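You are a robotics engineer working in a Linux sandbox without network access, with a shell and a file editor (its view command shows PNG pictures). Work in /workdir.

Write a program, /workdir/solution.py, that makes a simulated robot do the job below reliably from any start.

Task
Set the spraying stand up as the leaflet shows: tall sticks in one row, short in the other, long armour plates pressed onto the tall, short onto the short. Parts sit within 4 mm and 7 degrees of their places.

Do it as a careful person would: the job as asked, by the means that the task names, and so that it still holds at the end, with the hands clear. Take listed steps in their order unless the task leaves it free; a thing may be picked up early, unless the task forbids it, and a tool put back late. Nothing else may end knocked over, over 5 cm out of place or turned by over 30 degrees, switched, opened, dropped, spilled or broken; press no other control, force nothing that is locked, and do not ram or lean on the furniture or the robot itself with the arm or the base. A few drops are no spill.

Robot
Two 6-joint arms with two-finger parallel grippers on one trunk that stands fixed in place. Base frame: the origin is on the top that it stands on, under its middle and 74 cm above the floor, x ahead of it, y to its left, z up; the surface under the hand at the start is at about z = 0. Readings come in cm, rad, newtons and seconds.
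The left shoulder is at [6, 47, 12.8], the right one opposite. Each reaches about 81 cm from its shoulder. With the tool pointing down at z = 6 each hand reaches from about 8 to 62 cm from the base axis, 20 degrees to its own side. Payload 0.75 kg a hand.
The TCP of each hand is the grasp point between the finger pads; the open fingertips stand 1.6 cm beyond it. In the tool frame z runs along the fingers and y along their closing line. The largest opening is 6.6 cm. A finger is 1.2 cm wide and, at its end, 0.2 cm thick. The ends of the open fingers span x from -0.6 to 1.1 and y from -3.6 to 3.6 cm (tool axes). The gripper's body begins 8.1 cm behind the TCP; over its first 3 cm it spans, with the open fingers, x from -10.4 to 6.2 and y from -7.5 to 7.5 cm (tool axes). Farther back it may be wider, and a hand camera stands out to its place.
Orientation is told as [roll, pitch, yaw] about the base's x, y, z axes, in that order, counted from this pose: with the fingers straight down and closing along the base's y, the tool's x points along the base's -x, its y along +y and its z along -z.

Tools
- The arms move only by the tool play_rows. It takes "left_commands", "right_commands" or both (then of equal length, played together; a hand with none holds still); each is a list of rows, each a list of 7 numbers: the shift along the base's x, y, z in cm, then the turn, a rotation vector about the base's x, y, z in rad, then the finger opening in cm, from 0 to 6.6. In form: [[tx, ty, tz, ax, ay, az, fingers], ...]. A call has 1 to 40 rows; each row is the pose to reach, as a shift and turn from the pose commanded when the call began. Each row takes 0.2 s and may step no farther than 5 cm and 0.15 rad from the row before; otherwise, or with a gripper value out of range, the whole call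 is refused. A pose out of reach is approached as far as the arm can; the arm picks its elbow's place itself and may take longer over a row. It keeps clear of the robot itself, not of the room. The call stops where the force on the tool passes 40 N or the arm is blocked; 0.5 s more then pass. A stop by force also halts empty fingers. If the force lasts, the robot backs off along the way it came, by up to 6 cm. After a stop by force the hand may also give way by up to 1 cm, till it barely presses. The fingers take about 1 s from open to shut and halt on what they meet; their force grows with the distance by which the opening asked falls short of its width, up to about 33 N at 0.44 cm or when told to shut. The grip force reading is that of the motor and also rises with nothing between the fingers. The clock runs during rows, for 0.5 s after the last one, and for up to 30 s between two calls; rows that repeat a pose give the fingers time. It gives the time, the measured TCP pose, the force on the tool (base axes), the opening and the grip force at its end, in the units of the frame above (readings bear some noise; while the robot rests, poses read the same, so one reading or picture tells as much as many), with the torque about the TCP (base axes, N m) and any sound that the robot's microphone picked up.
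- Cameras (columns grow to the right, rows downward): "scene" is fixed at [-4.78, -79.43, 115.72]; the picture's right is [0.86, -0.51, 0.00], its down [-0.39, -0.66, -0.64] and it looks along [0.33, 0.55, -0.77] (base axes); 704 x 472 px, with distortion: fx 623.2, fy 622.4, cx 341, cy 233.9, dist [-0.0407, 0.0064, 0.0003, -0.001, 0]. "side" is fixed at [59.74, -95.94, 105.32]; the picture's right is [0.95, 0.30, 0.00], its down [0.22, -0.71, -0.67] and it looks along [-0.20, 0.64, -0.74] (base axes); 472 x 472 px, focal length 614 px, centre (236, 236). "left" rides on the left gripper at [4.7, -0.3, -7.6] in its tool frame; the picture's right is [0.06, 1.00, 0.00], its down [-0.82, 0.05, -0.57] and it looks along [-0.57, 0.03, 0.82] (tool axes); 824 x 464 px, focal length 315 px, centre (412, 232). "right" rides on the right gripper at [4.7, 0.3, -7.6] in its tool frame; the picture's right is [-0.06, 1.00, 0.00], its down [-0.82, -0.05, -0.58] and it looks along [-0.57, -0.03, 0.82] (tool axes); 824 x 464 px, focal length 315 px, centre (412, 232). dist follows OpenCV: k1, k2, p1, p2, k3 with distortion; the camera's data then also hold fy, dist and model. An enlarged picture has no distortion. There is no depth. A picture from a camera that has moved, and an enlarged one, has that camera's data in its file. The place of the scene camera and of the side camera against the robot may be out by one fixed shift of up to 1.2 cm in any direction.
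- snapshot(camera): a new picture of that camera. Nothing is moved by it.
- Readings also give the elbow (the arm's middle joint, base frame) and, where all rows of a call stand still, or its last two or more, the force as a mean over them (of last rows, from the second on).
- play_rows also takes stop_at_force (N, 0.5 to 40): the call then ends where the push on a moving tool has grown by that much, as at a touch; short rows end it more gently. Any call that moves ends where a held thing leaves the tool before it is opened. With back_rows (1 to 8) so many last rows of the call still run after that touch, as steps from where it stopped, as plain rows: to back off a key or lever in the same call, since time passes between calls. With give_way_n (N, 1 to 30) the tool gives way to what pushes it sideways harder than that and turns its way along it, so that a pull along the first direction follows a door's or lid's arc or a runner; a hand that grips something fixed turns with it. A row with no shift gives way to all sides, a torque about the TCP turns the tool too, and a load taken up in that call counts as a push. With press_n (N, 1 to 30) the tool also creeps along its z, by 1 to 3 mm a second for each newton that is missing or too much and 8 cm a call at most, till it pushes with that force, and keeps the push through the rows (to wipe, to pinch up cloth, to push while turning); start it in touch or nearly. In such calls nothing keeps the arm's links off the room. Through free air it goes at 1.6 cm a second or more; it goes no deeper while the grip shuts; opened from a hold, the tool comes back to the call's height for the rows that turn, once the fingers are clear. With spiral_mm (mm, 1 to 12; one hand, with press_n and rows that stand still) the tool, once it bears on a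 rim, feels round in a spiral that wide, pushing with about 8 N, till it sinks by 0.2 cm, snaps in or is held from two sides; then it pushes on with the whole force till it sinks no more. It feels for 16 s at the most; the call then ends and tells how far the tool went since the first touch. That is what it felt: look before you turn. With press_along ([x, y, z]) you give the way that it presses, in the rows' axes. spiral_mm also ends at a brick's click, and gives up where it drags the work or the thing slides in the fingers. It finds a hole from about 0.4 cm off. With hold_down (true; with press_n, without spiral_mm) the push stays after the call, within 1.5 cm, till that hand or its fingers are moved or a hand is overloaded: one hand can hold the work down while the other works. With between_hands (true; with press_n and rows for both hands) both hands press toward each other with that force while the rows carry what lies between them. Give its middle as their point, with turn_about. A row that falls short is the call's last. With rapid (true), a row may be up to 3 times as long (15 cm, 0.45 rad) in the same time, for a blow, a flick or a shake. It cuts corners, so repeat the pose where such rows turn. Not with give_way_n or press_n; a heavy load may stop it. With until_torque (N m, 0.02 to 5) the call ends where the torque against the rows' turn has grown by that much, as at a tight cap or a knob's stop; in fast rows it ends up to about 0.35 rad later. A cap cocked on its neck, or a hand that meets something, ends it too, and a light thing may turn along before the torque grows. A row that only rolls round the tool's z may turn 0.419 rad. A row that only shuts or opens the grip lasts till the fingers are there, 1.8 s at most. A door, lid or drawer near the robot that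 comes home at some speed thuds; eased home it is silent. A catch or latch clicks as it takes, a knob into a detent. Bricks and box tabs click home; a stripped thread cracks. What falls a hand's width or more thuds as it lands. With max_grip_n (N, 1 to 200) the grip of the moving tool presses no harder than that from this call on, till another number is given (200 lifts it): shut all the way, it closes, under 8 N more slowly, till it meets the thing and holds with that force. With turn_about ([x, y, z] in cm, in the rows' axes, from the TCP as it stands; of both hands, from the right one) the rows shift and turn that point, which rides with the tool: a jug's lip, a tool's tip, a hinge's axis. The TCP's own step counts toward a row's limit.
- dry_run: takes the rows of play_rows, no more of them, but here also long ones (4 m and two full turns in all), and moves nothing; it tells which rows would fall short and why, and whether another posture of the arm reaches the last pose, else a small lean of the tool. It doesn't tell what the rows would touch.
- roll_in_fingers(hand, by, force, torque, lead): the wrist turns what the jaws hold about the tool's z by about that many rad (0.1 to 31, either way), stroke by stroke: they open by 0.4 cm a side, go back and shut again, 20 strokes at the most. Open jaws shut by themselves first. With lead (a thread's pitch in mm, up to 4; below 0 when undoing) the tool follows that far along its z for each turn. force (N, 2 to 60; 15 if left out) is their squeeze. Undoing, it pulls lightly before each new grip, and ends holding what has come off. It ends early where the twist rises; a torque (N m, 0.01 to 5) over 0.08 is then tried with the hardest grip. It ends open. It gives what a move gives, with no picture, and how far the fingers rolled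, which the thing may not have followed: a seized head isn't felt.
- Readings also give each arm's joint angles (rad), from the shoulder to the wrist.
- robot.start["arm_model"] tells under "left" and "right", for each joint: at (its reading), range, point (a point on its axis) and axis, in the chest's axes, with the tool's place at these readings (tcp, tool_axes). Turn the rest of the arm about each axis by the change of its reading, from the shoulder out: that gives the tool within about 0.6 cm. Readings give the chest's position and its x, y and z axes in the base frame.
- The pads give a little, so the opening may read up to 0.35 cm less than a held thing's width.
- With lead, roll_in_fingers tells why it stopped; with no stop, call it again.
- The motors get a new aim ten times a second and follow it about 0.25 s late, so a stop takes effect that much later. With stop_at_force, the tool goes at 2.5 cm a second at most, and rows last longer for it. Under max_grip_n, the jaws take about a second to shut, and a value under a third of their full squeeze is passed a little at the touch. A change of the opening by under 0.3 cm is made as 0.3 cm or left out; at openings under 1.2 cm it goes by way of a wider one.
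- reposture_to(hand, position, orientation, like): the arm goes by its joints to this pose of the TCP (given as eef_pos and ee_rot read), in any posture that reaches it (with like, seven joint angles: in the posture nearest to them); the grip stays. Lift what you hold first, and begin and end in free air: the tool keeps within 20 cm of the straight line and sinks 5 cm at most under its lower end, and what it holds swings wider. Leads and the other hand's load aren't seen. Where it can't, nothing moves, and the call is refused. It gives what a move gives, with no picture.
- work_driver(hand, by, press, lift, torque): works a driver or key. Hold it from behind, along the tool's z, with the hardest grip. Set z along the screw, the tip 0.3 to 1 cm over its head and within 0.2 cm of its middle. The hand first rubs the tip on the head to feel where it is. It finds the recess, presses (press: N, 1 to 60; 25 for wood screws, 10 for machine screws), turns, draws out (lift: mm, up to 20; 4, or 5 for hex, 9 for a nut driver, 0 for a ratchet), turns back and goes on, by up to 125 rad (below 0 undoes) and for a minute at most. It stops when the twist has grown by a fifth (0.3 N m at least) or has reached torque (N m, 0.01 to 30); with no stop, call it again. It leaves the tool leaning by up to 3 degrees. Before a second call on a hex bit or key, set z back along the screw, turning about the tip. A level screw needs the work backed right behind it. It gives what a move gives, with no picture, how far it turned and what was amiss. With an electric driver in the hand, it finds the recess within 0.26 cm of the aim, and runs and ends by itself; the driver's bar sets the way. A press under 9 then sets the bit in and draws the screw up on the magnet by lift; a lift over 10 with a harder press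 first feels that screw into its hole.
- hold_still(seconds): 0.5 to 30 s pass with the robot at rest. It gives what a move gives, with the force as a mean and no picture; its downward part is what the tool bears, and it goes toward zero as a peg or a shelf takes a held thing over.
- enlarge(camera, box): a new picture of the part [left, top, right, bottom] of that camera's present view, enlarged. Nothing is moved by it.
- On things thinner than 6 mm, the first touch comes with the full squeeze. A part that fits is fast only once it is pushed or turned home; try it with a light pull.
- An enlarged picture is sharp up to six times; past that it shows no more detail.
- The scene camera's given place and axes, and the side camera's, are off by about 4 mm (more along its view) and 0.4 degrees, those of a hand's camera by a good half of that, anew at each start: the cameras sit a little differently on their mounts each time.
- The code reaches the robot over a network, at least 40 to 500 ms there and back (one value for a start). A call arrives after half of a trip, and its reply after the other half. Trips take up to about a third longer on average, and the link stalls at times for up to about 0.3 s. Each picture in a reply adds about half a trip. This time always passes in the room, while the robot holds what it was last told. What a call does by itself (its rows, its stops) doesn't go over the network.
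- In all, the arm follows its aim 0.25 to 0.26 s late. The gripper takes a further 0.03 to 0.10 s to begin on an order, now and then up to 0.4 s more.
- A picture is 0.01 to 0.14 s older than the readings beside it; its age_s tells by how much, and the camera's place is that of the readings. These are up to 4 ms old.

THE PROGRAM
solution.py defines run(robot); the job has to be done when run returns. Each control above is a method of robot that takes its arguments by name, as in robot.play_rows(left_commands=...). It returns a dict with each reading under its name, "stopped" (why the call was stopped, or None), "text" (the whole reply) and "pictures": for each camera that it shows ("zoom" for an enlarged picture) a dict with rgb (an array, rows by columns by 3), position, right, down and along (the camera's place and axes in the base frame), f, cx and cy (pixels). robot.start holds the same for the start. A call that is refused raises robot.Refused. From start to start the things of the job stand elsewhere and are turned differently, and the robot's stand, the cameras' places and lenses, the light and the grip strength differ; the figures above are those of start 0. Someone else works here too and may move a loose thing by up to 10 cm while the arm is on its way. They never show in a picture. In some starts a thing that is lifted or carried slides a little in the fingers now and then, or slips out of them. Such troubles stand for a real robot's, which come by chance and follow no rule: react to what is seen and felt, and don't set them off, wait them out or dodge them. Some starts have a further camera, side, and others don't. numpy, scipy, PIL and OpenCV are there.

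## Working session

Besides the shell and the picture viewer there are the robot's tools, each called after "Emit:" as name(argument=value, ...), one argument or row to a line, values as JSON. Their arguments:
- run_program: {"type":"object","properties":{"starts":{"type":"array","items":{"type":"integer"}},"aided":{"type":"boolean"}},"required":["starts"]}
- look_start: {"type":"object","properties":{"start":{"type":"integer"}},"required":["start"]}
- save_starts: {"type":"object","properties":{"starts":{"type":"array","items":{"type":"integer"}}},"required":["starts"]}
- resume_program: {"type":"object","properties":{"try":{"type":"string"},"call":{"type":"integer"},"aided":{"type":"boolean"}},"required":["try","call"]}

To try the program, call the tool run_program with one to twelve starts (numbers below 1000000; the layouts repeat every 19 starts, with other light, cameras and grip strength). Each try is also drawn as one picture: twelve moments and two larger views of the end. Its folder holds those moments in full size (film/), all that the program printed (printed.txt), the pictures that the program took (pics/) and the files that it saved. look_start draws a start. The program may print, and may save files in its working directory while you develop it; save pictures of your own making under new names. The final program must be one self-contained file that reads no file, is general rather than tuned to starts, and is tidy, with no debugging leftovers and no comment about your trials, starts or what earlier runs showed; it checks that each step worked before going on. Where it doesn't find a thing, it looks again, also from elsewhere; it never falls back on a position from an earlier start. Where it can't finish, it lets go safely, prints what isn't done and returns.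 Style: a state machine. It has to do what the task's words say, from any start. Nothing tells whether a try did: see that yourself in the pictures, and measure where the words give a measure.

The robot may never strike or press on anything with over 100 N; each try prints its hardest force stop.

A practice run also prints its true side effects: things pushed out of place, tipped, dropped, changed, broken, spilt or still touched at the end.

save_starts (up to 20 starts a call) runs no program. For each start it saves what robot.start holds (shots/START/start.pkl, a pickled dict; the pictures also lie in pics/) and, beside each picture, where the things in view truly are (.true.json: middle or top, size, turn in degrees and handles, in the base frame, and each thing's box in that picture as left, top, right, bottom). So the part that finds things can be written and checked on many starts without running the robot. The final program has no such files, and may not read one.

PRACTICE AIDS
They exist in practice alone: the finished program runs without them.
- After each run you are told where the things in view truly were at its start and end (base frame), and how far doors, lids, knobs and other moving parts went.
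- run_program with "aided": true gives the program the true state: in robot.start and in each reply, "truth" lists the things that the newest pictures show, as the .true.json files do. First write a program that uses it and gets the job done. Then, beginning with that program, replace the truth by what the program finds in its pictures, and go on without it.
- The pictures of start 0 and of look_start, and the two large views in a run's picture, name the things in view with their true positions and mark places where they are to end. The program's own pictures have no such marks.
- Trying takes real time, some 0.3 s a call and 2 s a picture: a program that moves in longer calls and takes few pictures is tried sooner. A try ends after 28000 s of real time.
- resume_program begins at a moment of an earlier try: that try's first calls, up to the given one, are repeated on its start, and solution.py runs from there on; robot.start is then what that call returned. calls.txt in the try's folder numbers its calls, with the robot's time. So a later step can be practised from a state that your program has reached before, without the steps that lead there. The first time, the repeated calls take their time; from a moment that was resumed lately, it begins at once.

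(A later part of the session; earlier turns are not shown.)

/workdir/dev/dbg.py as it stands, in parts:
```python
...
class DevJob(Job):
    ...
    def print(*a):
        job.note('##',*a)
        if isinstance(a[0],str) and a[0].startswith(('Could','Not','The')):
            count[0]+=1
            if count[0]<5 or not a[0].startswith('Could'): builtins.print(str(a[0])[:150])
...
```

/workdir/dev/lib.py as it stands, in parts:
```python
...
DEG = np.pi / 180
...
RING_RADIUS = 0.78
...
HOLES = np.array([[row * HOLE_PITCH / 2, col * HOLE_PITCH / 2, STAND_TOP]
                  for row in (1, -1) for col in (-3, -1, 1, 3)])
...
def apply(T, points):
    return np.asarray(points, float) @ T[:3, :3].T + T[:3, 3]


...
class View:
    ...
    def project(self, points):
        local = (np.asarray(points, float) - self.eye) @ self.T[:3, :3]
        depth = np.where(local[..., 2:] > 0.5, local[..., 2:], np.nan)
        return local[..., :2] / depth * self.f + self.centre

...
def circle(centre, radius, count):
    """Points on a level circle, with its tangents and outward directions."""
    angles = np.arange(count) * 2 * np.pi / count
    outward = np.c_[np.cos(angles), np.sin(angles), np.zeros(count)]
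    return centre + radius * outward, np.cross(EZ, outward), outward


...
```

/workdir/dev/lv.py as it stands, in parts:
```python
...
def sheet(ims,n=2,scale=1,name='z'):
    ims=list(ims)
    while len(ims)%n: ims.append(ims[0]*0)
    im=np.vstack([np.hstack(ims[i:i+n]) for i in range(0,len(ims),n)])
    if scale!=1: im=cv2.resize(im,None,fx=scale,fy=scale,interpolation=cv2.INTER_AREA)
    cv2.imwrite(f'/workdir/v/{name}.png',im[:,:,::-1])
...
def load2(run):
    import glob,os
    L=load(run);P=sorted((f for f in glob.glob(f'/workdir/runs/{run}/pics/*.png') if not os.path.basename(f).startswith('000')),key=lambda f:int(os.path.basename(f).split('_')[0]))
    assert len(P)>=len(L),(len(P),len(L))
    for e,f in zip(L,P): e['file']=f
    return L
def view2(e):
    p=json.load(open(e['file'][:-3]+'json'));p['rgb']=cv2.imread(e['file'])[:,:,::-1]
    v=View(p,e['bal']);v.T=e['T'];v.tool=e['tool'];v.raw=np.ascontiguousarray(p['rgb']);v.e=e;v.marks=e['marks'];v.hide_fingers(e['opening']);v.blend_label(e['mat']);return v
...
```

Emit:
run_program(
  starts=[76,77,78,79,80,81,82,83,84,85,86,87],
  aided=true,
)

```text
start 76: the program ran to its end; ended at 1119 s after 638 calls; force stops 0; side effects: none; picture: runs/030_start76/film.png
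truly, at the start (base frame, cm): tall painting stick middle [44.0, 9.0, 6.1], turned -90.0 degrees; tall painting stick middle [44.0, 14.0, 6.1], turned -90.0 degrees; tall painting stick middle [44.0, 19.0, 6.1], turned -90.0 degrees; tall painting stick middle [44.0, 24.0, 6.1], turned -90.0 degrees; short painting stick middle [44.0, -29.0, 4.6], turned -90.0 degrees; short painting stick middle [44.0, -34.0, 4.6], turned -90.0 degrees; short painting stick middle [44.0, -39.0, 4.6], turned -90.0 degrees; short painting stick middle [44.0, -44.0, 4.6], turned -90.0 degrees; long bent armour plate middle [35.1, 4.6, 1.5], turned -14.0 degrees; long bent armour plate middle [48.5, 31.5, 1.0], turned -19.0 degrees; long bent armour plate middle [15.6, -7.0, 0.7], turned -141.0 degrees; long bent armour plate middle [25.6, 23.4, 1.5], turned 119.0 degrees; short bent armour plate middle [38.7, -24.5, 1.5], turned 83.0 degrees; short bent armour plate middle [46.2, -48.2, 1.5], turned 133.0 degrees; short bent armour plate middle [23.2, -6.7, 1.5], turned 99.0 degrees; short bent armour plate middle [27.6, -32.7, 1.5], turned 81.0 degrees
truly, at the end (base frame, cm): tall painting stick middle [44.1, -18.1, 6.5], turned -148.0 degrees; tall painting stick middle [44.1, -12.7, 6.5], turned -166.0 degrees; tall painting stick middle [44.0, -1.9, 6.5], turned -105.0 degrees; tall painting stick middle [44.1, -7.3, 6.5], turned -90.0 degrees; short painting stick middle [38.7, -18.2, 5.0], turned -109.0 degrees; short painting stick middle [38.7, -12.8, 5.0], turned -117.0 degrees; short painting stick middle [38.7, -7.4, 5.0], turned -119.0 degrees; short painting stick middle [38.6, -2.0, 5.0], turned -73.0 degrees; long bent armour plate middle [44.1, -12.7, 11.2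], turned 91.0 degrees; long bent armour plate middle [44.1, -18.1, 11.2], turned -90.0 degrees; long bent armour plate middle [44.0, -1.9, 11.2], turned 90.0 degrees; long bent armour plate middle [44.1, -7.3, 11.2], turned 90.0 degrees; short bent armour plate middle [38.7, -7.4, 8.2], turned 91.0 degrees; short bent armour plate middle [38.7, -12.8, 8.2], turned -90.0 degrees; short bent armour plate middle [38.6, -2.0, 8.2], turned 90.0 degrees; short bent armour plate middle [38.7, -18.2, 8.2], turned 91.0 degrees
Could not hover over the part and measure it: the long plate does not show where it was
Could not decide which part goes where next: no long plate is in sight and in reach
The stand is set up.
real 1978 cpu 92 troubles 7

start 77: the program ran to its end; ended at 1186 s after 633 calls; force stops 0; side effects: none; picture: runs/030_start77/film.png
truly, at the start (base frame, cm): tall painting stick middle [44.0, 14.0, 6.1], turned -90.0 degrees; tall painting stick middle [44.0, 19.0, 6.1], turned -90.0 degrees; tall painting stick middle [44.0, 24.0, 6.1], turned -90.0 degrees; tall painting stick middle [44.0, 29.0, 6.1], turned -90.0 degrees; short painting stick middle [44.0, -24.0, 4.6], turned -90.0 degrees; short painting stick middle [44.0, -29.0, 4.6], turned -90.0 degrees; short painting stick middle [44.0, -34.0, 4.6], turned -90.0 degrees; short painting stick middle [44.0, -39.0, 4.6], turned -90.0 degrees; long bent armour plate middle [39.4, 10.6, 1.5], turned -24.0 degrees; long bent armour plate middle [36.6, 22.6, 1.5], turned -140.0 degrees; long bent armour plate middle [19.0, -15.4, 1.1], turned -20.0 degrees; long bent armour plate middle [29.9, 9.1, 1.5], turned 1.0 degrees; short bent armour plate middle [40.9, -22.0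, 1.5], turned 89.0 degrees; short bent armour plate middle [30.9, -42.6, 1.5], turned -150.0 degrees; short bent armour plate middle [23.4, -22.9, 1.5], turned -75.0 degrees; short bent armour plate middle [23.0, -36.0, 1.5], turned 29.0 degrees
truly, at the end (base frame, cm): tall painting stick middle [44.2, -13.2, 6.5], turned 149.0 degrees; tall painting stick middle [44.1, -7.8, 6.5], turned -127.0 degrees; tall painting stick middle [44.2, 3.0, 6.5], turned -103.0 degrees; tall painting stick middle [44.1, -2.4, 6.5], turned -109.0 degrees; short painting stick middle [38.7, -2.4, 5.0], turned -54.0 degrees; short painting stick middle [38.8, 3.0, 5.0], turned -55.0 degrees; short painting stick middle [38.8, -13.2, 5.0], turned 64.0 degrees; short painting stick middle [38.8, -7.8, 5.0], turned -14.0 degrees; long bent armour plate middle [44.1, -7.8, 11.2], turned -91.0 degrees; long bent armour plate middle [44.2, -13.2, 11.2], turned 91.0 degrees; long bent armour plate middle [44.1, -2.4, 11.2], turned -89.0 degrees; long bent armour plate middle [44.2, 3.0, 11.2], turned 92.0 degrees; short bent armour plate middle [38.8, -13.2, 8.2], turned 91.0 degrees; short bent armour plate middle [38.8, 3.0, 8.2], turned -91.0 degrees; short bent armour plate middle [38.8, -7.8, 8.2], turned -91.0 degrees; short bent armour plate middle [38.7, -2.4, 8.2], turned -90.0 degrees
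The stand is set up.
real 2220 cpu 93 troubles 0

start 78: the program ran to its end; ended at 1056 s after 611 calls; force stops 0; side effects: none; picture: runs/030_start78/film.png
truly, at the start (base frame, cm): tall painting stick middle [44.0, 14.0, 6.1], turned -90.0 degrees; tall painting stick middle [44.0, 19.0, 6.1], turned -90.0 degrees; tall painting stick middle [44.0, 24.0, 6.1], turned -90.0 degrees; tall painting stick middle [44.0, 29.0, 6.1], turned -90.0 degrees; short painting stick middle [44.0, -24.0, 4.6], turned -90.0 degrees; short painting stick middle [44.0, -29.0, 4.6], turned -90.0 degrees; short painting stick middle [44.0, -34.0, 4.6], turned -90.0 degrees; short painting stick middle [44.0, -39.0, 4.6], turned -90.0 degrees; long bent armour plate middle [31.5, 5.7, 1.5], turned -90.0 degrees; long bent armour plate middle [42.5, 36.6, 1.0], turned 13.0 degrees; long bent armour plate middle [25.2, 26.9, 1.5], turned -85.0 degrees; long bent armour plate middle [21.2, 9.3, 1.5], turned 76.0 degrees; short bent armour plate middle [46.3, -19.3, 1.5], turned -40.0 degrees; short bent armour plate middle [52.0, -45.4, 0.7], turned 114.0 degrees; short bent armour plate middle [24.2, -7.6, 1.5], turned -27.0 degrees; short bent armour plate middle [17.2, -32.3, 0.7], turned -89.0 degrees
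truly, at the end (base frame, cm): tall painting stick middle [44.1, -13.1, 6.5], turned 162.0 degrees; tall painting stick middle [44.1, -7.7, 6.5], turned -164.0 degrees; tall painting stick middle [44.1, 3.1, 6.5], turned -104.0 degrees; tall painting stick middle [44.1, -2.3, 6.5], turned -102.0 degrees; short painting stick middle [38.7, 3.1, 5.0], turned -51.0 degrees; short painting stick middle [38.7, -13.1, 5.0], turned -106.0 degrees; short painting stick middle [38.7, -7.8, 5.0], turned -101.0 degrees; short painting stick middle [38.7, -2.3, 5.0], turned -104.0 degrees; long bent armour plate middle [44.1, -7.7, 11.2], turned -89.0 degrees; long bent armour plate middle [44.1, -13.1, 11.2], turned 89.0 degrees; long bent armour plate middle [44.1, 3.1, 11.2], turned 92.0 degrees; long bent armour plate middle [44.1, -2.3, 11.2], turned 90.0 degrees; short bent armour plate middle [38.7, -7.8, 8.2], turned 89.0 degrees; short bent armour plate middle [38.7, -2.3, 8.2], turned -90.0 degrees; short bent armour plate middle [38.7, 3.1, 8.2], turned -90.0 degrees; short bent armour plate middle [38.7, -13.1, 8.2], turned 89.0 degrees
The stand is set up.
real 1862 cpu 91 troubles 0

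start 79: the program ran to its end; ended at 1030 s after 582 calls; force stops 0; side effects: none; picture: runs/030_start79/film.png
truly, at the start (base frame, cm): tall painting stick middle [44.0, 19.0, 6.1], turned -90.0 degrees; tall painting stick middle [44.0, 24.0, 6.1], turned -90.0 degrees; tall painting stick middle [44.0, 29.0, 6.1], turned -90.0 degrees; tall painting stick middle [44.0, 34.0, 6.1], turned -90.0 degrees; short painting stick middle [44.0, -19.0, 4.6], turned -90.0 degrees; short painting stick middle [44.0, -24.0, 4.6], turned -90.0 degrees; short painting stick middle [44.0, -29.0, 4.6], turned -90.0 degrees; short painting stick middle [44.0, -34.0, 4.6], turned -90.0 degrees; long bent armour plate middle [48.3, 16.0, 1.5], turned 71.0 degrees; long bent armour plate middle [31.6, 37.7, 1.5], turned 63.0 degrees; long bent armour plate middle [22.7, 22.3, 1.5], turned 138.0 degrees; long bent armour plate middle [27.0, 1.4, 1.5], turned 35.0 degrees; short bent armour plate middle [44.5, -14.8, 1.5], turned -143.0 degrees; short bent armour plate middle [51.5, -30.3, 1.0], turned -89.0 degrees; short bent armour plate middle [26.1, 8.8, 1.5], turned 76.0 degrees; short bent armour plate middle [24.0, -25.1, 1.5], turned -17.0 degrees
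truly, at the end (base frame, cm): tall painting stick middle [43.8, -8.1, 6.5], turned -161.0 degrees; tall painting stick middle [43.8, 8.1, 6.5], turned -89.0 degrees; tall painting stick middle [43.8, 2.7, 6.5], turned -91.0 degrees; tall painting stick middle [43.8, -2.8, 6.5], turned -125.0 degrees; short painting stick middle [38.5, 8.1, 5.0], turned -34.0 degrees; short painting stick middle [38.4, -2.7, 5.0], turned -150.0 degrees; short painting stick middle [38.4, -8.1, 5.0], turned -95.0 degrees; short painting stick middle [38.5, 2.7, 5.0], turned -118.0 degrees; long bent armour plate middle [43.8, 8.1, 11.2], turned 90.0 degrees; long bent armour plate middle [43.8, -8.1, 11.2], turned -91.0 degrees; long bent armour plate middle [43.8, 2.7, 11.2], turned -90.0 degrees; long bent armour plate middle [43.8, -2.8, 11.2], turned 90.0 degrees; short bent armour plate middle [38.4, -2.7, 8.2], turned -91.0 degrees; short bent armour plate middle [50.9, -30.3, 0.7], turned -90.0 degrees; short bent armour plate middle [38.5, 2.7, 8.2], turned 90.0 degrees; short bent armour plate middle [38.5, 8.1, 8.2], turned -91.0 degrees
Could not close the fingers on the part: the fingers closed to 0.0 cm on a short plate
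Could not hover over the part and measure it: the short plate does not show where it was
Could not decide which part goes where next: no short plate is in sight and in reach
Could not decide which part goes where next: no short plate is in sight and in reach
Not done: short plate 1
real 1952 cpu 107 troubles 14

start 80: the program ran to its end; ended at 1140 s after 633 calls; force stops 0; side effects: none; picture: runs/030_start80/film.png
truly, at the start (base frame, cm): tall painting stick middle [44.0, 14.0, 6.1], turned -90.0 degrees; tall painting stick middle [44.0, 19.0, 6.1], turned -90.0 degrees; tall painting stick middle [44.0, 24.0, 6.1], turned -90.0 degrees; tall painting stick middle [44.0, 29.0, 6.1], turned -90.0 degrees; short painting stick middle [44.0, -24.0, 4.6], turned -90.0 degrees; short painting stick middle [44.0, -29.0, 4.6], turned -90.0 degrees; short painting stick middle [44.0, -34.0, 4.6], turned -90.0 degrees; short painting stick middle [44.0, -39.0, 4.6], turned -90.0 degrees; long bent armour plate middle [48.8, 10.3, 1.5], turned 17.0 degrees; long bent armour plate middle [48.5, 29.0, 1.5], turned -104.0 degrees; long bent armour plate middle [23.6, 12.1, 1.5], turned -68.0 degrees; long bent armour plate middle [25.0, 31.0, 1.5], turned -84.0 degrees; short bent armour plate middle [32.4, 0.0, 1.5], turned -25.0 degrees; short bent armour plate middle [48.1, -40.4, 1.5], turned -4.0 degrees; short bent armour plate middle [21.2, -11.2, 1.5], turned 87.0 degrees; short bent armour plate middle [20.7, -29.8, 1.5], turned -22.0 degrees
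truly, at the end (base frame, cm): tall painting stick middle [44.2, -13.2, 6.5], turned 171.0 degrees; tall painting stick middle [44.2, -7.7, 6.5], turned -115.0 degrees; tall painting stick middle [44.1, 3.0, 6.5], turned -82.0 degrees; tall painting stick middle [44.1, -2.4, 6.5], turned -171.0 degrees; short painting stick middle [38.7, 3.0, 5.0], turned -43.0 degrees; short painting stick middle [38.8, -13.2, 5.0], turned -98.0 degrees; short painting stick middle [38.7, -2.4, 5.0], turned -134.0 degrees; short painting stick middle [38.8, -7.8, 5.0], turned -119.0 degrees; long bent armour plate middle [44.1, 3.0, 11.2], turned -88.0 degrees; long bent armour plate middle [44.1, -2.4, 11.2], turned -89.0 degrees; long bent armour plate middle [44.2, -13.2, 11.2], turned -87.0 degrees; long bent armour plate middle [44.2, -7.7, 11.2], turned -91.0 degrees; short bent armour plate middle [38.8, -7.8, 8.2], turned -89.0 degrees; short bent armour plate middle [38.8, -13.2, 8.2], turned 90.0 degrees; short bent armour plate middle [38.7, 3.0, 8.2], turned 91.0 degrees; short bent armour plate middle [38.7, -2.4, 8.2], turned 90.0 degrees
Could not line the part up just above its place: the tall stick does not come over its place
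The stand is set up.
real 2026 cpu 95 troubles 1

start 81: the program ran to its end; ended at 1042 s after 650 calls; force stops 0; side effects: none; picture: runs/030_start81/film.png
truly, at the start (base frame, cm): tall painting stick middle [39.0, 19.0, 6.1], turned -90.0 degrees; tall painting stick middle [39.0, 24.0, 6.1], turned -90.0 degrees; tall painting stick middle [39.0, 29.0, 6.1], turned -90.0 degrees; tall painting stick middle [39.0, 34.0, 6.1], turned -90.0 degrees; short painting stick middle [39.0, -19.0, 4.6], turned -90.0 degrees; short painting stick middle [39.0, -24.0, 4.6], turned -90.0 degrees; short painting stick middle [39.0, -29.0, 4.6], turned -90.0 degrees; short painting stick middle [39.0, -34.0, 4.6], turned -90.0 degrees; long bent armour plate middle [47.0, 17.7, 0.9], turned 73.0 degrees; long bent armour plate middle [47.1, 38.2, 0.9], turned 110.0 degrees; long bent armour plate middle [21.8, 37.2, 1.5], turned 17.0 degrees; long bent armour plate middle [24.9, 0.0, 1.5], turned -59.0 degrees; short bent armour plate middle [26.9, -16.5, 1.5], turned -110.0 degrees; short bent armour plate middle [43.9, -39.0, 1.5], turned 174.0 degrees; short bent armour plate middle [18.0, 5.7, 1.5], turned -161.0 degrees; short bent armour plate middle [21.7, -29.6, 1.5], turned -146.0 degrees
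truly, at the end (base frame, cm): tall painting stick middle [39.2, -8.2, 6.5], turned -165.0 degrees; tall painting stick middle [39.0, 8.0, 6.5], turned -105.0 degrees; tall painting stick middle [39.1, -2.8, 6.5], turned -75.0 degrees; tall painting stick middle [39.1, 2.6, 6.5], turned -128.0 degrees; short painting stick middle [33.6, 7.9, 5.0], turned -148.0 degrees; short painting stick middle [33.7, 2.5, 5.0], turned -149.0 degrees; short painting stick middle [33.7, -8.3, 5.0], turned -99.0 degrees; short painting stick middle [33.7, -2.9, 5.0], turned -118.0 degrees; long bent armour plate middle [39.0, 8.0, 11.2], turned 91.0 degrees; long bent armour plate middle [39.1, 2.6, 11.2], turned 90.0 degrees; long bent armour plate middle [39.2, -8.2, 11.2], turned 90.0 degrees; long bent armour plate middle [39.1, -2.8, 11.2], turned -90.0 degrees; short bent armour plate middle [33.7, -2.9, 8.2], turned -90.0 degrees; short bent armour plate middle [33.7, -8.3, 8.2], turned 90.0 degrees; short bent armour plate middle [33.7, 2.5, 8.2], turned -90.0 degrees; short bent armour plate middle [33.6, 7.9, 8.2], turned 91.0 degrees
The stand is set up.
real 1891 cpu 94 troubles 0

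start 82: the program ran to its end; ended at 1112 s after 706 calls; force stops 0; side effects: none; picture: runs/030_start82/film.png
truly, at the start (base frame, cm): tall painting stick middle [39.0, 19.0, 6.1], turned -90.0 degrees; tall painting stick middle [39.0, 24.0, 6.1], turned -90.0 degrees; tall painting stick middle [39.0, 29.0, 6.1], turned -90.0 degrees; tall painting stick middle [39.0, 34.0, 6.1], turned -90.0 degrees; short painting stick middle [39.0, -19.0, 4.6], turned -90.0 degrees; short painting stick middle [39.0, -24.0, 4.6], turned -90.0 degrees; short painting stick middle [39.0, -29.0, 4.6], turned -90.0 degrees; short painting stick middle [39.0, -34.0, 4.6], turned -90.0 degrees; long bent armour plate middle [26.3, -9.1, 1.5], turned 150.0 degrees; long bent armour plate middle [26.6, 39.2, 1.5], turned -12.0 degrees; long bent armour plate middle [22.6, 7.8, 1.5], turned -118.0 degrees; long bent armour plate middle [16.7, 16.4, 1.5], turned -46.0 degrees; short bent armour plate middle [26.5, -1.2, 1.5], turned 69.0 degrees; short bent armour plate middle [26.3, -34.2, 1.5], turned 84.0 degrees; short bent armour plate middle [23.0, -20.1, 1.5], turned -138.0 degrees; short bent armour plate middle [14.2, -23.9, 0.7], turned 74.0 degrees
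truly, at the end (base frame, cm): tall painting stick middle [39.1, -8.2, 6.5], turned 139.0 degrees; tall painting stick middle [39.1, -2.8, 6.5], turned -90.0 degrees; tall painting stick middle [39.1, 2.7, 6.5], turned 73.0 degrees; tall painting stick middle [39.1, 8.0, 6.5], turned 177.0 degrees; short painting stick middle [33.7, 8.0, 5.0], turned -151.0 degrees; short painting stick middle [33.7, -8.2, 5.0], turned -112.0 degrees; short painting stick middle [33.7, -2.8, 5.0], turned -119.0 degrees; short painting stick middle [33.7, 2.6, 5.0], turned -119.0 degrees; long bent armour plate middle [39.1, 2.7, 11.2], turned 90.0 degrees; long bent armour plate middle [39.1, 8.0, 11.2], turned -90.0 degrees; long bent armour plate middle [39.1, -2.8, 11.2], turned -90.0 degrees; long bent armour plate middle [39.1, -8.2, 11.2], turned 90.0 degrees; short bent armour plate middle [33.7, 8.0, 8.2], turned 88.0 degrees; short bent armour plate middle [33.7, -2.8, 8.2], turned -90.0 degrees; short bent armour plate middle [33.7, 2.6, 8.2], turned -90.0 degrees; short bent armour plate middle [33.7, -8.2, 8.2], turned 90.0 degrees
Could not press a plate onto its stick: the long plate does not go onto its pin
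Could not press a plate onto its stick: the long plate does not go onto its pin
Could not line the part up just above its place: the short plate does not come over its place
The stand is set up.
real 2015 cpu 103 troubles 3

start 83: the program ran to its end; ended at 1272 s after 658 calls; force stops 0; side effects: none; picture: runs/030_start83/film.png
truly, at the start (base frame, cm): tall painting stick middle [44.0, 19.0, 6.1], turned -90.0 degrees; tall painting stick middle [44.0, 24.0, 6.1], turned -90.0 degrees; tall painting stick middle [44.0, 29.0, 6.1], turned -90.0 degrees; tall painting stick middle [44.0, 34.0, 6.1], turned -90.0 degrees; short painting stick middle [44.0, -19.0, 4.6], turned -90.0 degrees; short painting stick middle [44.0, -24.0, 4.6], turned -90.0 degrees; short painting stick middle [44.0, -29.0, 4.6], turned -90.0 degrees; short painting stick middle [44.0, -34.0, 4.6], turned -90.0 degrees; long bent armour plate middle [38.9, 16.5, 1.5], turned 111.0 degrees; long bent armour plate middle [52.7, 27.8, 0.9], turned -116.0 degrees; long bent armour plate middle [28.1, -9.2, 1.5], turned -151.0 degrees; long bent armour plate middle [21.8, 16.7, 1.5], turned 123.0 degrees; short bent armour plate middle [31.7, -0.6, 1.5], turned -16.0 degrees; short bent armour plate middle [42.8, -40.7, 1.2], turned -117.0 degrees; short bent armour plate middle [24.9, -1.0, 1.5], turned -122.0 degrees; short bent armour plate middle [30.0, -23.4, 1.5], turned -44.0 degrees
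truly, at the end (base frame, cm): tall painting stick middle [44.1, -8.1, 6.5], turned -175.0 degrees; tall painting stick middle [44.1, 8.1, 6.5], turned -102.0 degrees; tall painting stick middle [44.1, 2.7, 6.5], turned -89.0 degrees; tall painting stick middle [44.1, -2.8, 6.5], turned -136.0 degrees; short painting stick middle [38.7, 8.1, 5.0], turned -29.0 degrees; short painting stick middle [38.7, -2.8, 5.0], turned -134.0 degrees; short painting stick middle [38.7, -8.2, 5.0], turned -101.0 degrees; short painting stick middle [38.7, 2.7, 5.0], turned -124.0 degrees; long bent armour plate middle [44.1, 2.7, 11.2], turned 90.0 degrees; long bent armour plate middle [44.1, 8.1, 11.2], turned -89.0 degrees; long bent armour plate middle [44.1, -2.8, 11.2], turned -90.0 degrees; long bent armour plate middle [44.1, -8.1, 11.2], turned 89.0 degrees; short bent armour plate middle [38.7, 2.7, 8.2], turned -89.0 degrees; short bent armour plate middle [38.7, 8.1, 8.2], turned -90.0 degrees; short bent armour plate middle [38.7, -2.8, 8.2], turned -90.0 degrees; short bent armour plate middle [38.7, -8.2, 8.2], turned 90.0 degrees
Could not hover over the part and measure it: the short plate does not show where it was
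The stand is set up.
real 2253 cpu 87 troubles 1

start 84: the program ran to its end; ended at 1129 s after 702 calls; force stops 1, the hardest at 40 N; side effects: none; picture: runs/030_start84/film.png
truly, at the start (base frame, cm): tall painting stick middle [44.0, 14.0, 6.1], turned -90.0 degrees; tall painting stick middle [44.0, 19.0, 6.1], turned -90.0 degrees; tall painting stick middle [44.0, 24.0, 6.1], turned -90.0 degrees; tall painting stick middle [44.0, 29.0, 6.1], turned -90.0 degrees; short painting stick middle [44.0, -24.0, 4.6], turned -90.0 degrees; short painting stick middle [44.0, -29.0, 4.6], turned -90.0 degrees; short painting stick middle [44.0, -34.0, 4.6], turned -90.0 degrees; short painting stick middle [44.0, -39.0, 4.6], turned -90.0 degrees; long bent armour plate middle [48.5, 16.5, 1.5], turned -170.0 degrees; long bent armour plate middle [40.4, 34.9, 1.5], turned -123.0 degrees; long bent armour plate middle [24.4, -2.3, 1.5], turned -36.0 degrees; long bent armour plate middle [26.7, 8.0, 1.5], turned 126.0 degrees; short bent armour plate middle [31.3, 1.0, 1.5], turned -11.0 degrees; short bent armour plate middle [37.1, -31.7, 1.5], turned -120.0 degrees; short bent armour plate middle [25.4, -12.4, 1.5], turned -105.0 degrees; short bent armour plate middle [29.3, -36.2, 1.5], turned -48.0 degrees
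truly, at the end (base frame, cm): tall painting stick middle [44.0, -13.3, 6.5], turned 95.0 degrees; tall painting stick middle [44.0, -7.9, 6.5], turned -149.0 degrees; tall painting stick middle [44.2, 2.9, 6.5], turned -98.0 degrees; tall painting stick middle [44.1, -2.5, 6.5], turned -113.0 degrees; short painting stick middle [38.7, -2.4, 5.0], turned -100.0 degrees; short painting stick middle [38.8, 3.0, 5.0], turned -57.0 degrees; short painting stick middle [38.6, -13.2, 5.0], turned -178.0 degrees; short painting stick middle [38.7, -7.8, 5.0], turned -82.0 degrees; long bent armour plate middle [44.0, -7.9, 11.2], turned 92.0 degrees; long bent armour plate middle [44.0, -13.3, 11.2], turned 90.0 degrees; long bent armour plate middle [44.1, -2.5, 11.2], turned -89.0 degrees; long bent armour plate middle [44.2, 2.9, 11.2], turned -89.0 degrees; short bent armour plate middle [38.8, 3.0, 8.2], turned -92.0 degrees; short bent armour plate middle [38.6, -13.2, 8.2], turned -90.0 degrees; short bent armour plate middle [38.7, -2.4, 8.2], turned -93.0 degrees; short bent armour plate middle [38.7, -7.8, 8.2], turned 90.0 degrees
Could not press a plate onto its stick: the right arm was stopped: stopped in row 4 (right hand): the force on the tool passed its limit at 40 N (the 
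The stand is set up.
real 2097 cpu 84 troubles 1

start 85: the program ran to its end; ended at 524 s after 325 calls; force stops 0; side effects: none; picture: runs/030_start85/film.png
truly, at the start (base frame, cm): tall painting stick middle [39.0, 19.0, 6.1], turned -90.0 degrees; tall painting stick middle [39.0, 24.0, 6.1], turned -90.0 degrees; tall painting stick middle [39.0, 29.0, 6.1], turned -90.0 degrees; tall painting stick middle [39.0, 34.0, 6.1], turned -90.0 degrees; short painting stick middle [39.0, -19.0, 4.6], turned -90.0 degrees; short painting stick middle [39.0, -24.0, 4.6], turned -90.0 degrees; short painting stick middle [39.0, -29.0, 4.6], turned -90.0 degrees; short painting stick middle [39.0, -34.0, 4.6], turned -90.0 degrees; long bent armour plate middle [35.1, 18.8, 1.5], turned -111.0 degrees; long bent armour plate middle [30.2, 31.9, 1.5], turned 99.0 degrees; long bent armour plate middle [23.8, -8.5, 1.5], turned -18.0 degrees; long bent armour plate middle [23.3, 4.7, 1.5], turned 25.0 degrees; short bent armour plate middle [47.0, -1.7, 0.9], turned -51.0 degrees; short bent armour plate middle [44.2, -41.5, 0.7], turned 7.0 degrees; short bent armour plate middle [21.5, -21.3, 1.5], turned -46.0 degrees; short bent armour plate middle [13.7, -30.7, 0.9], turned 88.0 degrees
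truly, at the end (base frame, cm): tall painting stick middle [39.0, 19.0, 6.1], turned -90.0 degrees; tall painting stick middle [39.0, 24.0, 6.1], turned -90.0 degrees; tall painting stick middle [39.0, 29.0, 6.1], turned -90.0 degrees; tall painting stick middle [19.5, 17.1, 1.4], turned -180.0 degrees; short painting stick middle [39.0, -19.0, 4.6], turned -90.0 degrees; short painting stick middle [39.0, -24.0, 4.6], turned -90.0 degrees; short painting stick middle [39.0, -29.0, 4.6], turned -90.0 degrees; short painting stick middle [39.0, -34.0, 4.6], turned -90.0 degrees; long bent armour plate middle [35.1, 18.8, 1.5], turned -111.0 degrees; long bent armour plate middle [30.2, 31.9, 1.5], turned 99.0 degrees; long bent armour plate middle [23.8, -8.5, 1.5], turned -18.0 degrees; long bent armour plate middle [23.3, 4.7, 1.5], turned 25.0 degrees; short bent armour plate middle [47.0, -1.7, 0.9], turned -51.0 degrees; short bent armour plate middle [44.2, -41.5, 0.7], turned 7.0 degrees; short bent armour plate middle [21.5, -21.3, 1.5], turned -46.0 degrees; short bent armour plate middle [13.7, -30.7, 0.9], turned 88.0 degrees
Could not put a stick into its hole: the tall stick misses its hole
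Could not put a stick into its hole: the tall stick misses its hole
Could not put a stick into its hole: the tall stick misses its hole
Could not put a stick into its hole: the tall stick misses its hole
Not done: tall stick 1, tall stick 2, tall stick 3, tall stick 4, long plate 1, long plate 2, long plate 3, long plate 4, short stick 1, short stick 2
real 1068 cpu 54 troubles 13

start 86: the program ran to its end; ended at 1066 s after 684 calls; force stops 0; side effects: none; picture: runs/030_start86/film.png
truly, at the start (base frame, cm): tall painting stick middle [44.0, 19.0, 6.1], turned -90.0 degrees; tall painting stick middle [44.0, 24.0, 6.1], turned -90.0 degrees; tall painting stick middle [44.0, 29.0, 6.1], turned -90.0 degrees; tall painting stick middle [44.0, 34.0, 6.1], turned -90.0 degrees; short painting stick middle [44.0, -19.0, 4.6], turned -90.0 degrees; short painting stick middle [44.0, -24.0, 4.6], turned -90.0 degrees; short painting stick middle [44.0, -29.0, 4.6], turned -90.0 degrees; short painting stick middle [44.0, -34.0, 4.6], turned -90.0 degrees; long bent armour plate middle [38.9, 18.4, 1.5], turned 8.0 degrees; long bent armour plate middle [52.1, 38.3, 1.0], turned 119.0 degrees; long bent armour plate middle [23.5, 34.3, 1.5], turned 123.0 degrees; long bent armour plate middle [26.0, -2.2, 1.5], turned 62.0 degrees; short bent armour plate middle [35.6, -20.1, 1.5], turned 171.0 degrees; short bent armour plate middle [33.7, -34.8, 1.5], turned -155.0 degrees; short bent armour plate middle [24.1, -20.1, 1.5], turned 17.0 degrees; short bent armour plate middle [27.5, -34.1, 1.5], turned 45.0 degrees
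truly, at the end (base frame, cm): tall painting stick middle [44.1, -8.2, 6.5], turned 179.0 degrees; tall painting stick middle [44.1, 8.1, 6.5], turned -108.0 degrees; tall painting stick middle [44.2, 2.6, 6.5], turned -92.0 degrees; tall painting stick middle [44.1, -2.7, 6.5], turned -122.0 degrees; short painting stick middle [38.8, 8.0, 5.0], turned -141.0 degrees; short painting stick middle [38.7, -8.2, 5.0], turned -128.0 degrees; short painting stick middle [38.7, -2.8, 5.0], turned -37.0 degrees; short painting stick middle [38.7, 2.6, 5.0], turned -116.0 degrees; long bent armour plate middle [44.1, -8.2, 11.2], turned -91.0 degrees; long bent armour plate middle [44.1, 8.1, 11.2], turned 91.0 degrees; long bent armour plate middle [44.2, 2.6, 11.2], turned -88.0 degrees; long bent armour plate middle [44.1, -2.7, 11.2], turned 88.0 degrees; short bent armour plate middle [38.8, 8.0, 8.2], turned -89.0 degrees; short bent armour plate middle [38.7, -2.8, 8.2], turned -90.0 degrees; short bent armour plate middle [38.7, 2.6, 8.2], turned 91.0 degrees; short bent armour plate middle [38.7, -8.2, 8.2], turned 90.0 degrees
The stand is set up.
real 2011 cpu 102 troubles 0

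start 87: the program ran to its end; ended at 1317 s after 720 calls; force stops 0; side effects: none; picture: runs/030_start87/film.png
truly, at the start (base frame, cm): tall painting stick middle [44.0, 19.0, 6.1], turned -90.0 degrees; tall painting stick middle [44.0, 24.0, 6.1], turned -90.0 degrees; tall painting stick middle [44.0, 29.0, 6.1], turned -90.0 degrees; tall painting stick middle [44.0, 34.0, 6.1], turned -90.0 degrees; short painting stick middle [44.0, -19.0, 4.6], turned -90.0 degrees; short painting stick middle [44.0, -24.0, 4.6], turned -90.0 degrees; short painting stick middle [44.0, -29.0, 4.6], turned -90.0 degrees; short painting stick middle [44.0, -34.0, 4.6], turned -90.0 degrees; long bent armour plate middle [38.9, 16.7, 1.5], turned 84.0 degrees; long bent armour plate middle [51.8, 37.8, 1.2], turned 149.0 degrees; long bent armour plate middle [19.1, -1.1, 1.2], turned -6.0 degrees; long bent armour plate middle [23.1, 23.8, 1.5], turned -173.0 degrees; short bent armour plate middle [43.6, -14.0, 1.5], turned 171.0 degrees; short bent armour plate middle [43.7, -38.4, 1.5], turned -47.0 degrees; short bent armour plate middle [19.2, -7.3, 0.9], turned 74.0 degrees; short bent armour plate middle [24.3, -31.3, 1.5], turned -177.0 degrees
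truly, at the end (base frame, cm): tall painting stick middle [44.1, 8.1, 6.5], turned -127.0 degrees; tall painting stick middle [44.2, -8.1, 6.5], turned -129.0 degrees; tall painting stick middle [44.1, 2.7, 6.5], turned -161.0 degrees; tall painting stick middle [44.1, -2.7, 6.5], turned -135.0 degrees; short painting stick middle [38.7, 8.1, 5.0], turned -30.0 degrees; short painting stick middle [38.7, 2.7, 5.0], turned -45.0 degrees; short painting stick middle [38.8, -8.1, 5.0], turned -109.0 degrees; short painting stick middle [38.7, -2.8, 5.0], turned -114.0 degrees; long bent armour plate middle [44.1, 8.1, 11.2], turned -90.0 degrees; long bent armour plate middle [44.1, -2.7, 11.2], turned 91.0 degrees; long bent armour plate middle [44.2, -8.1, 11.2], turned 89.0 degrees; long bent armour plate middle [44.1, 2.7, 11.2], turned -89.0 degrees; short bent armour plate middle [38.8, -8.1, 8.2], turned 90.0 degrees; short bent armour plate middle [38.7, -2.8, 8.2], turned -89.0 degrees; short bent armour plate middle [38.7, 2.7, 8.2], turned -89.0 degrees; short bent armour plate middle [38.7, 8.1, 8.2], turned -89.0 degrees
Could not close the fingers on the part: the long plate is not where it was
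Could not close the fingers on the part: the short plate is not where it was
The stand is set up.
real 2218 cpu 111 troubles 2
```

```bash
cd /workdir/dev; head -30 ../runs/030_start85/trace.txt | cut -c1-200; python3 - <<'EOF'
from lv import *
L=load2('030_start85')
for i in (5,11,12,13,14,17,20,30):
    e=L[i];S=e['stand'];print(i,e['state'],e['arm'],e['marks'],S[:2,3],np.arctan2(S[1,0],S[0,0])/DEG,e['mat'][:2,3])
ims=[]
for i in (0,3,6,9,16,18):
    e=L[i];v=view2(e);im=v.raw.copy()
    for h in apply(e['stand'] if i>11 else L[12]['stand'],HOLES):
        for p in v.project(circle(h,RING_RADIUS,16)[0]):
            if np.isfinite(p).all(): cv2.circle(im,tuple(p.round().astype(int)),1,(0,255,0),-1)
    ims.append(im)
sheet(ims,2,0.8)
EOF
```

```text
ORIENT>CHOOSE call 0-28 look 12 t None cpu 15.9 [0, 0, 0, 0]
CHOOSE>APPROACH call 28-28 look 12 t None cpu 1.5 left tall stick [39.08 34.62  6.17] up[-0.  0.  1.] w1.2 -> 0 cost 2.5 z[ 0.29 -0.28 -0.91]
APPROACH>GRIP call 28-31 look 13 t None cpu 0.4 
GRIP>CARRY call 31-39 look 14 t 99.6 cpu 0.1 
CARRY>ALIGN call 39-41 look 15 t 105.2 cpu 0.2  hold [0.61 0.02 1.89] found 0.92 seen 1.00 miss [0.24 2.55]
ALIGN>INSERT call 41-51 look 19 t None cpu 2.3  hold [0.6  0.03 1.94] found 0.87 seen 1.00 miss [0.12 1.69]
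## Could not put a stick into its hole: the tall stick misses its hole
INSERT>RECOVER call 51-54 look 20 t None cpu 0.2  hold [0.6  0.03 1.94] found 0.87 seen 1.00 miss [0.14 1.68]
RECOVER>CARRY call 54-59 look 20 t 130.1 cpu 0.0  hold [0.6  0.03 1.94] found 0.87 seen 1.00 miss [0.19 3.55]
CARRY>ALIGN call 59-61 look 21 t 133.2 cpu 0.2  hold [0.61 0.03 1.96] found 0.85 seen 1.00 miss [0.34 2.23]
ALIGN>INSERT call 61-66 look 24 t None cpu 1.7  hold [0.6  0.03 1.96] found 0.83 seen 1.00 miss [0.08 1.88]
## Could not put a stick into its hole: the tall stick misses its hole
INSERT>RECOVER call 66-70 look 25 t None cpu 0.2  hold [0.64 0.03 1.87] found 0.87 seen 1.00 miss [0.16 1.72]
RECOVER>CARRY call 70-75 look 25 t 153.0 cpu 0.0  hold [0.64 0.03 1.87] found 0.87 seen 1.00 miss [0.24 3.28]
CARRY>ALIGN call 75-77 look 26 t 156.1 cpu 0.2  hold [0.64 0.03 1.9 ] found 0.92 seen 1.00 miss [0.14 2.29]
ALIGN>INSERT call 77-80 look 28 t None cpu 0.9  hold [0.63 0.02 1.87] found 0.82 seen 1.00 miss [0.17 1.94]
## Could not put a stick into its hole: the tall stick misses its hole
INSERT>RECOVER call 80-84 look 29 t None cpu 0.2  hold [0.66 0.03 1.9 ] found 0.78 seen 1.00 miss [0.19 1.67]
RECOVER>CARRY call 84-89 look 29 t 172.5 cpu 0.0  hold [0.66 0.03 1.9 ] found 0.78 seen 1.00 miss [0.39 3.65]
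CARRY>ALIGN call 89-91 look 30 t 174.4 cpu 0.2  hold [0.66 0.03 1.9 ] found 0.87 seen 1.00 miss [0.1  2.38]
ALIGN>INSERT call 91-96 look 33 t None cpu 2.2  hold [0.66 0.03 1.85] found 0.82 seen 1.00 miss [0.12 1.98]
## Could not put a stick into its hole: the tall stick misses its hole
INSERT>RECOVER call 96-100 look 34 t None cpu 0.2  hold [0.66 0.03 1.82] found 0.82 seen 1.00 miss [0.02 1.72]
RECOVER>CARRY call 100-105 look 34 t 195.2 cpu 0.0  hold [0.66 0.03 1.82] found 0.82 seen 1.00 miss [0.21 3.32]
CARRY>ALIGN call 105-107 look 35 t 197.1 cpu 0.2  hold [0.66 0.03 1.82] found 0.87 seen 1.00 miss [0.2  2.57]
ALIGN>INSERT call 107-115 look 38 t None cpu 2.7  hold [0.66 0.03 1.81] found 0.85 seen 1.00 miss [0.16 1.74]
## Could not put a stick into its hole: the tall stick misses its hole
INSERT>RECOVER call 115-118 look 39 t None cpu 0.2  hold [0.69 0.03 1.82] found 0.80 seen 1.00 miss [0.08 1.69]
RECOVER>CARRY call 118-120 look 39 t 216.5 cpu 0.0  hold [0.69 0.03 1.82] found 0.80 seen 1.00 miss [0.41 1.86]
CARRY>ALIGN call 120-122 look 40 t 218.6 cpu 0.2  hold [0.68 0.03 1.79] found 0.85 seen 1.00 miss [0.56 2.19]
5 ORIENT left 130 [30.5  0.5] 0.0 [30.5  0.5]
11 ORIENT right 136 [35.36  0.65] -0.02245309898701881 [30.5  0.5]
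12 APPROACH left 219 [35.36  0.65] -0.02245309898701881 [30.5  0.5]
13 GRIP left 182 [35.36  0.65] -0.02245309898701881 [30.5  0.5]
14 CARRY left 143 [35.35  0.64] 0.028772909340443506 [30.5  0.5]
17 ALIGN left 243 [35.35  0.65] -0.055331829104627465 [30.5  0.5]
20 CARRY left 270 [35.35  0.65] -0.06983223564839981 [30.5  0.5]
30 ALIGN left 280 [35.38  0.61] -0.07760992212651063 [30.5  0.5]
```

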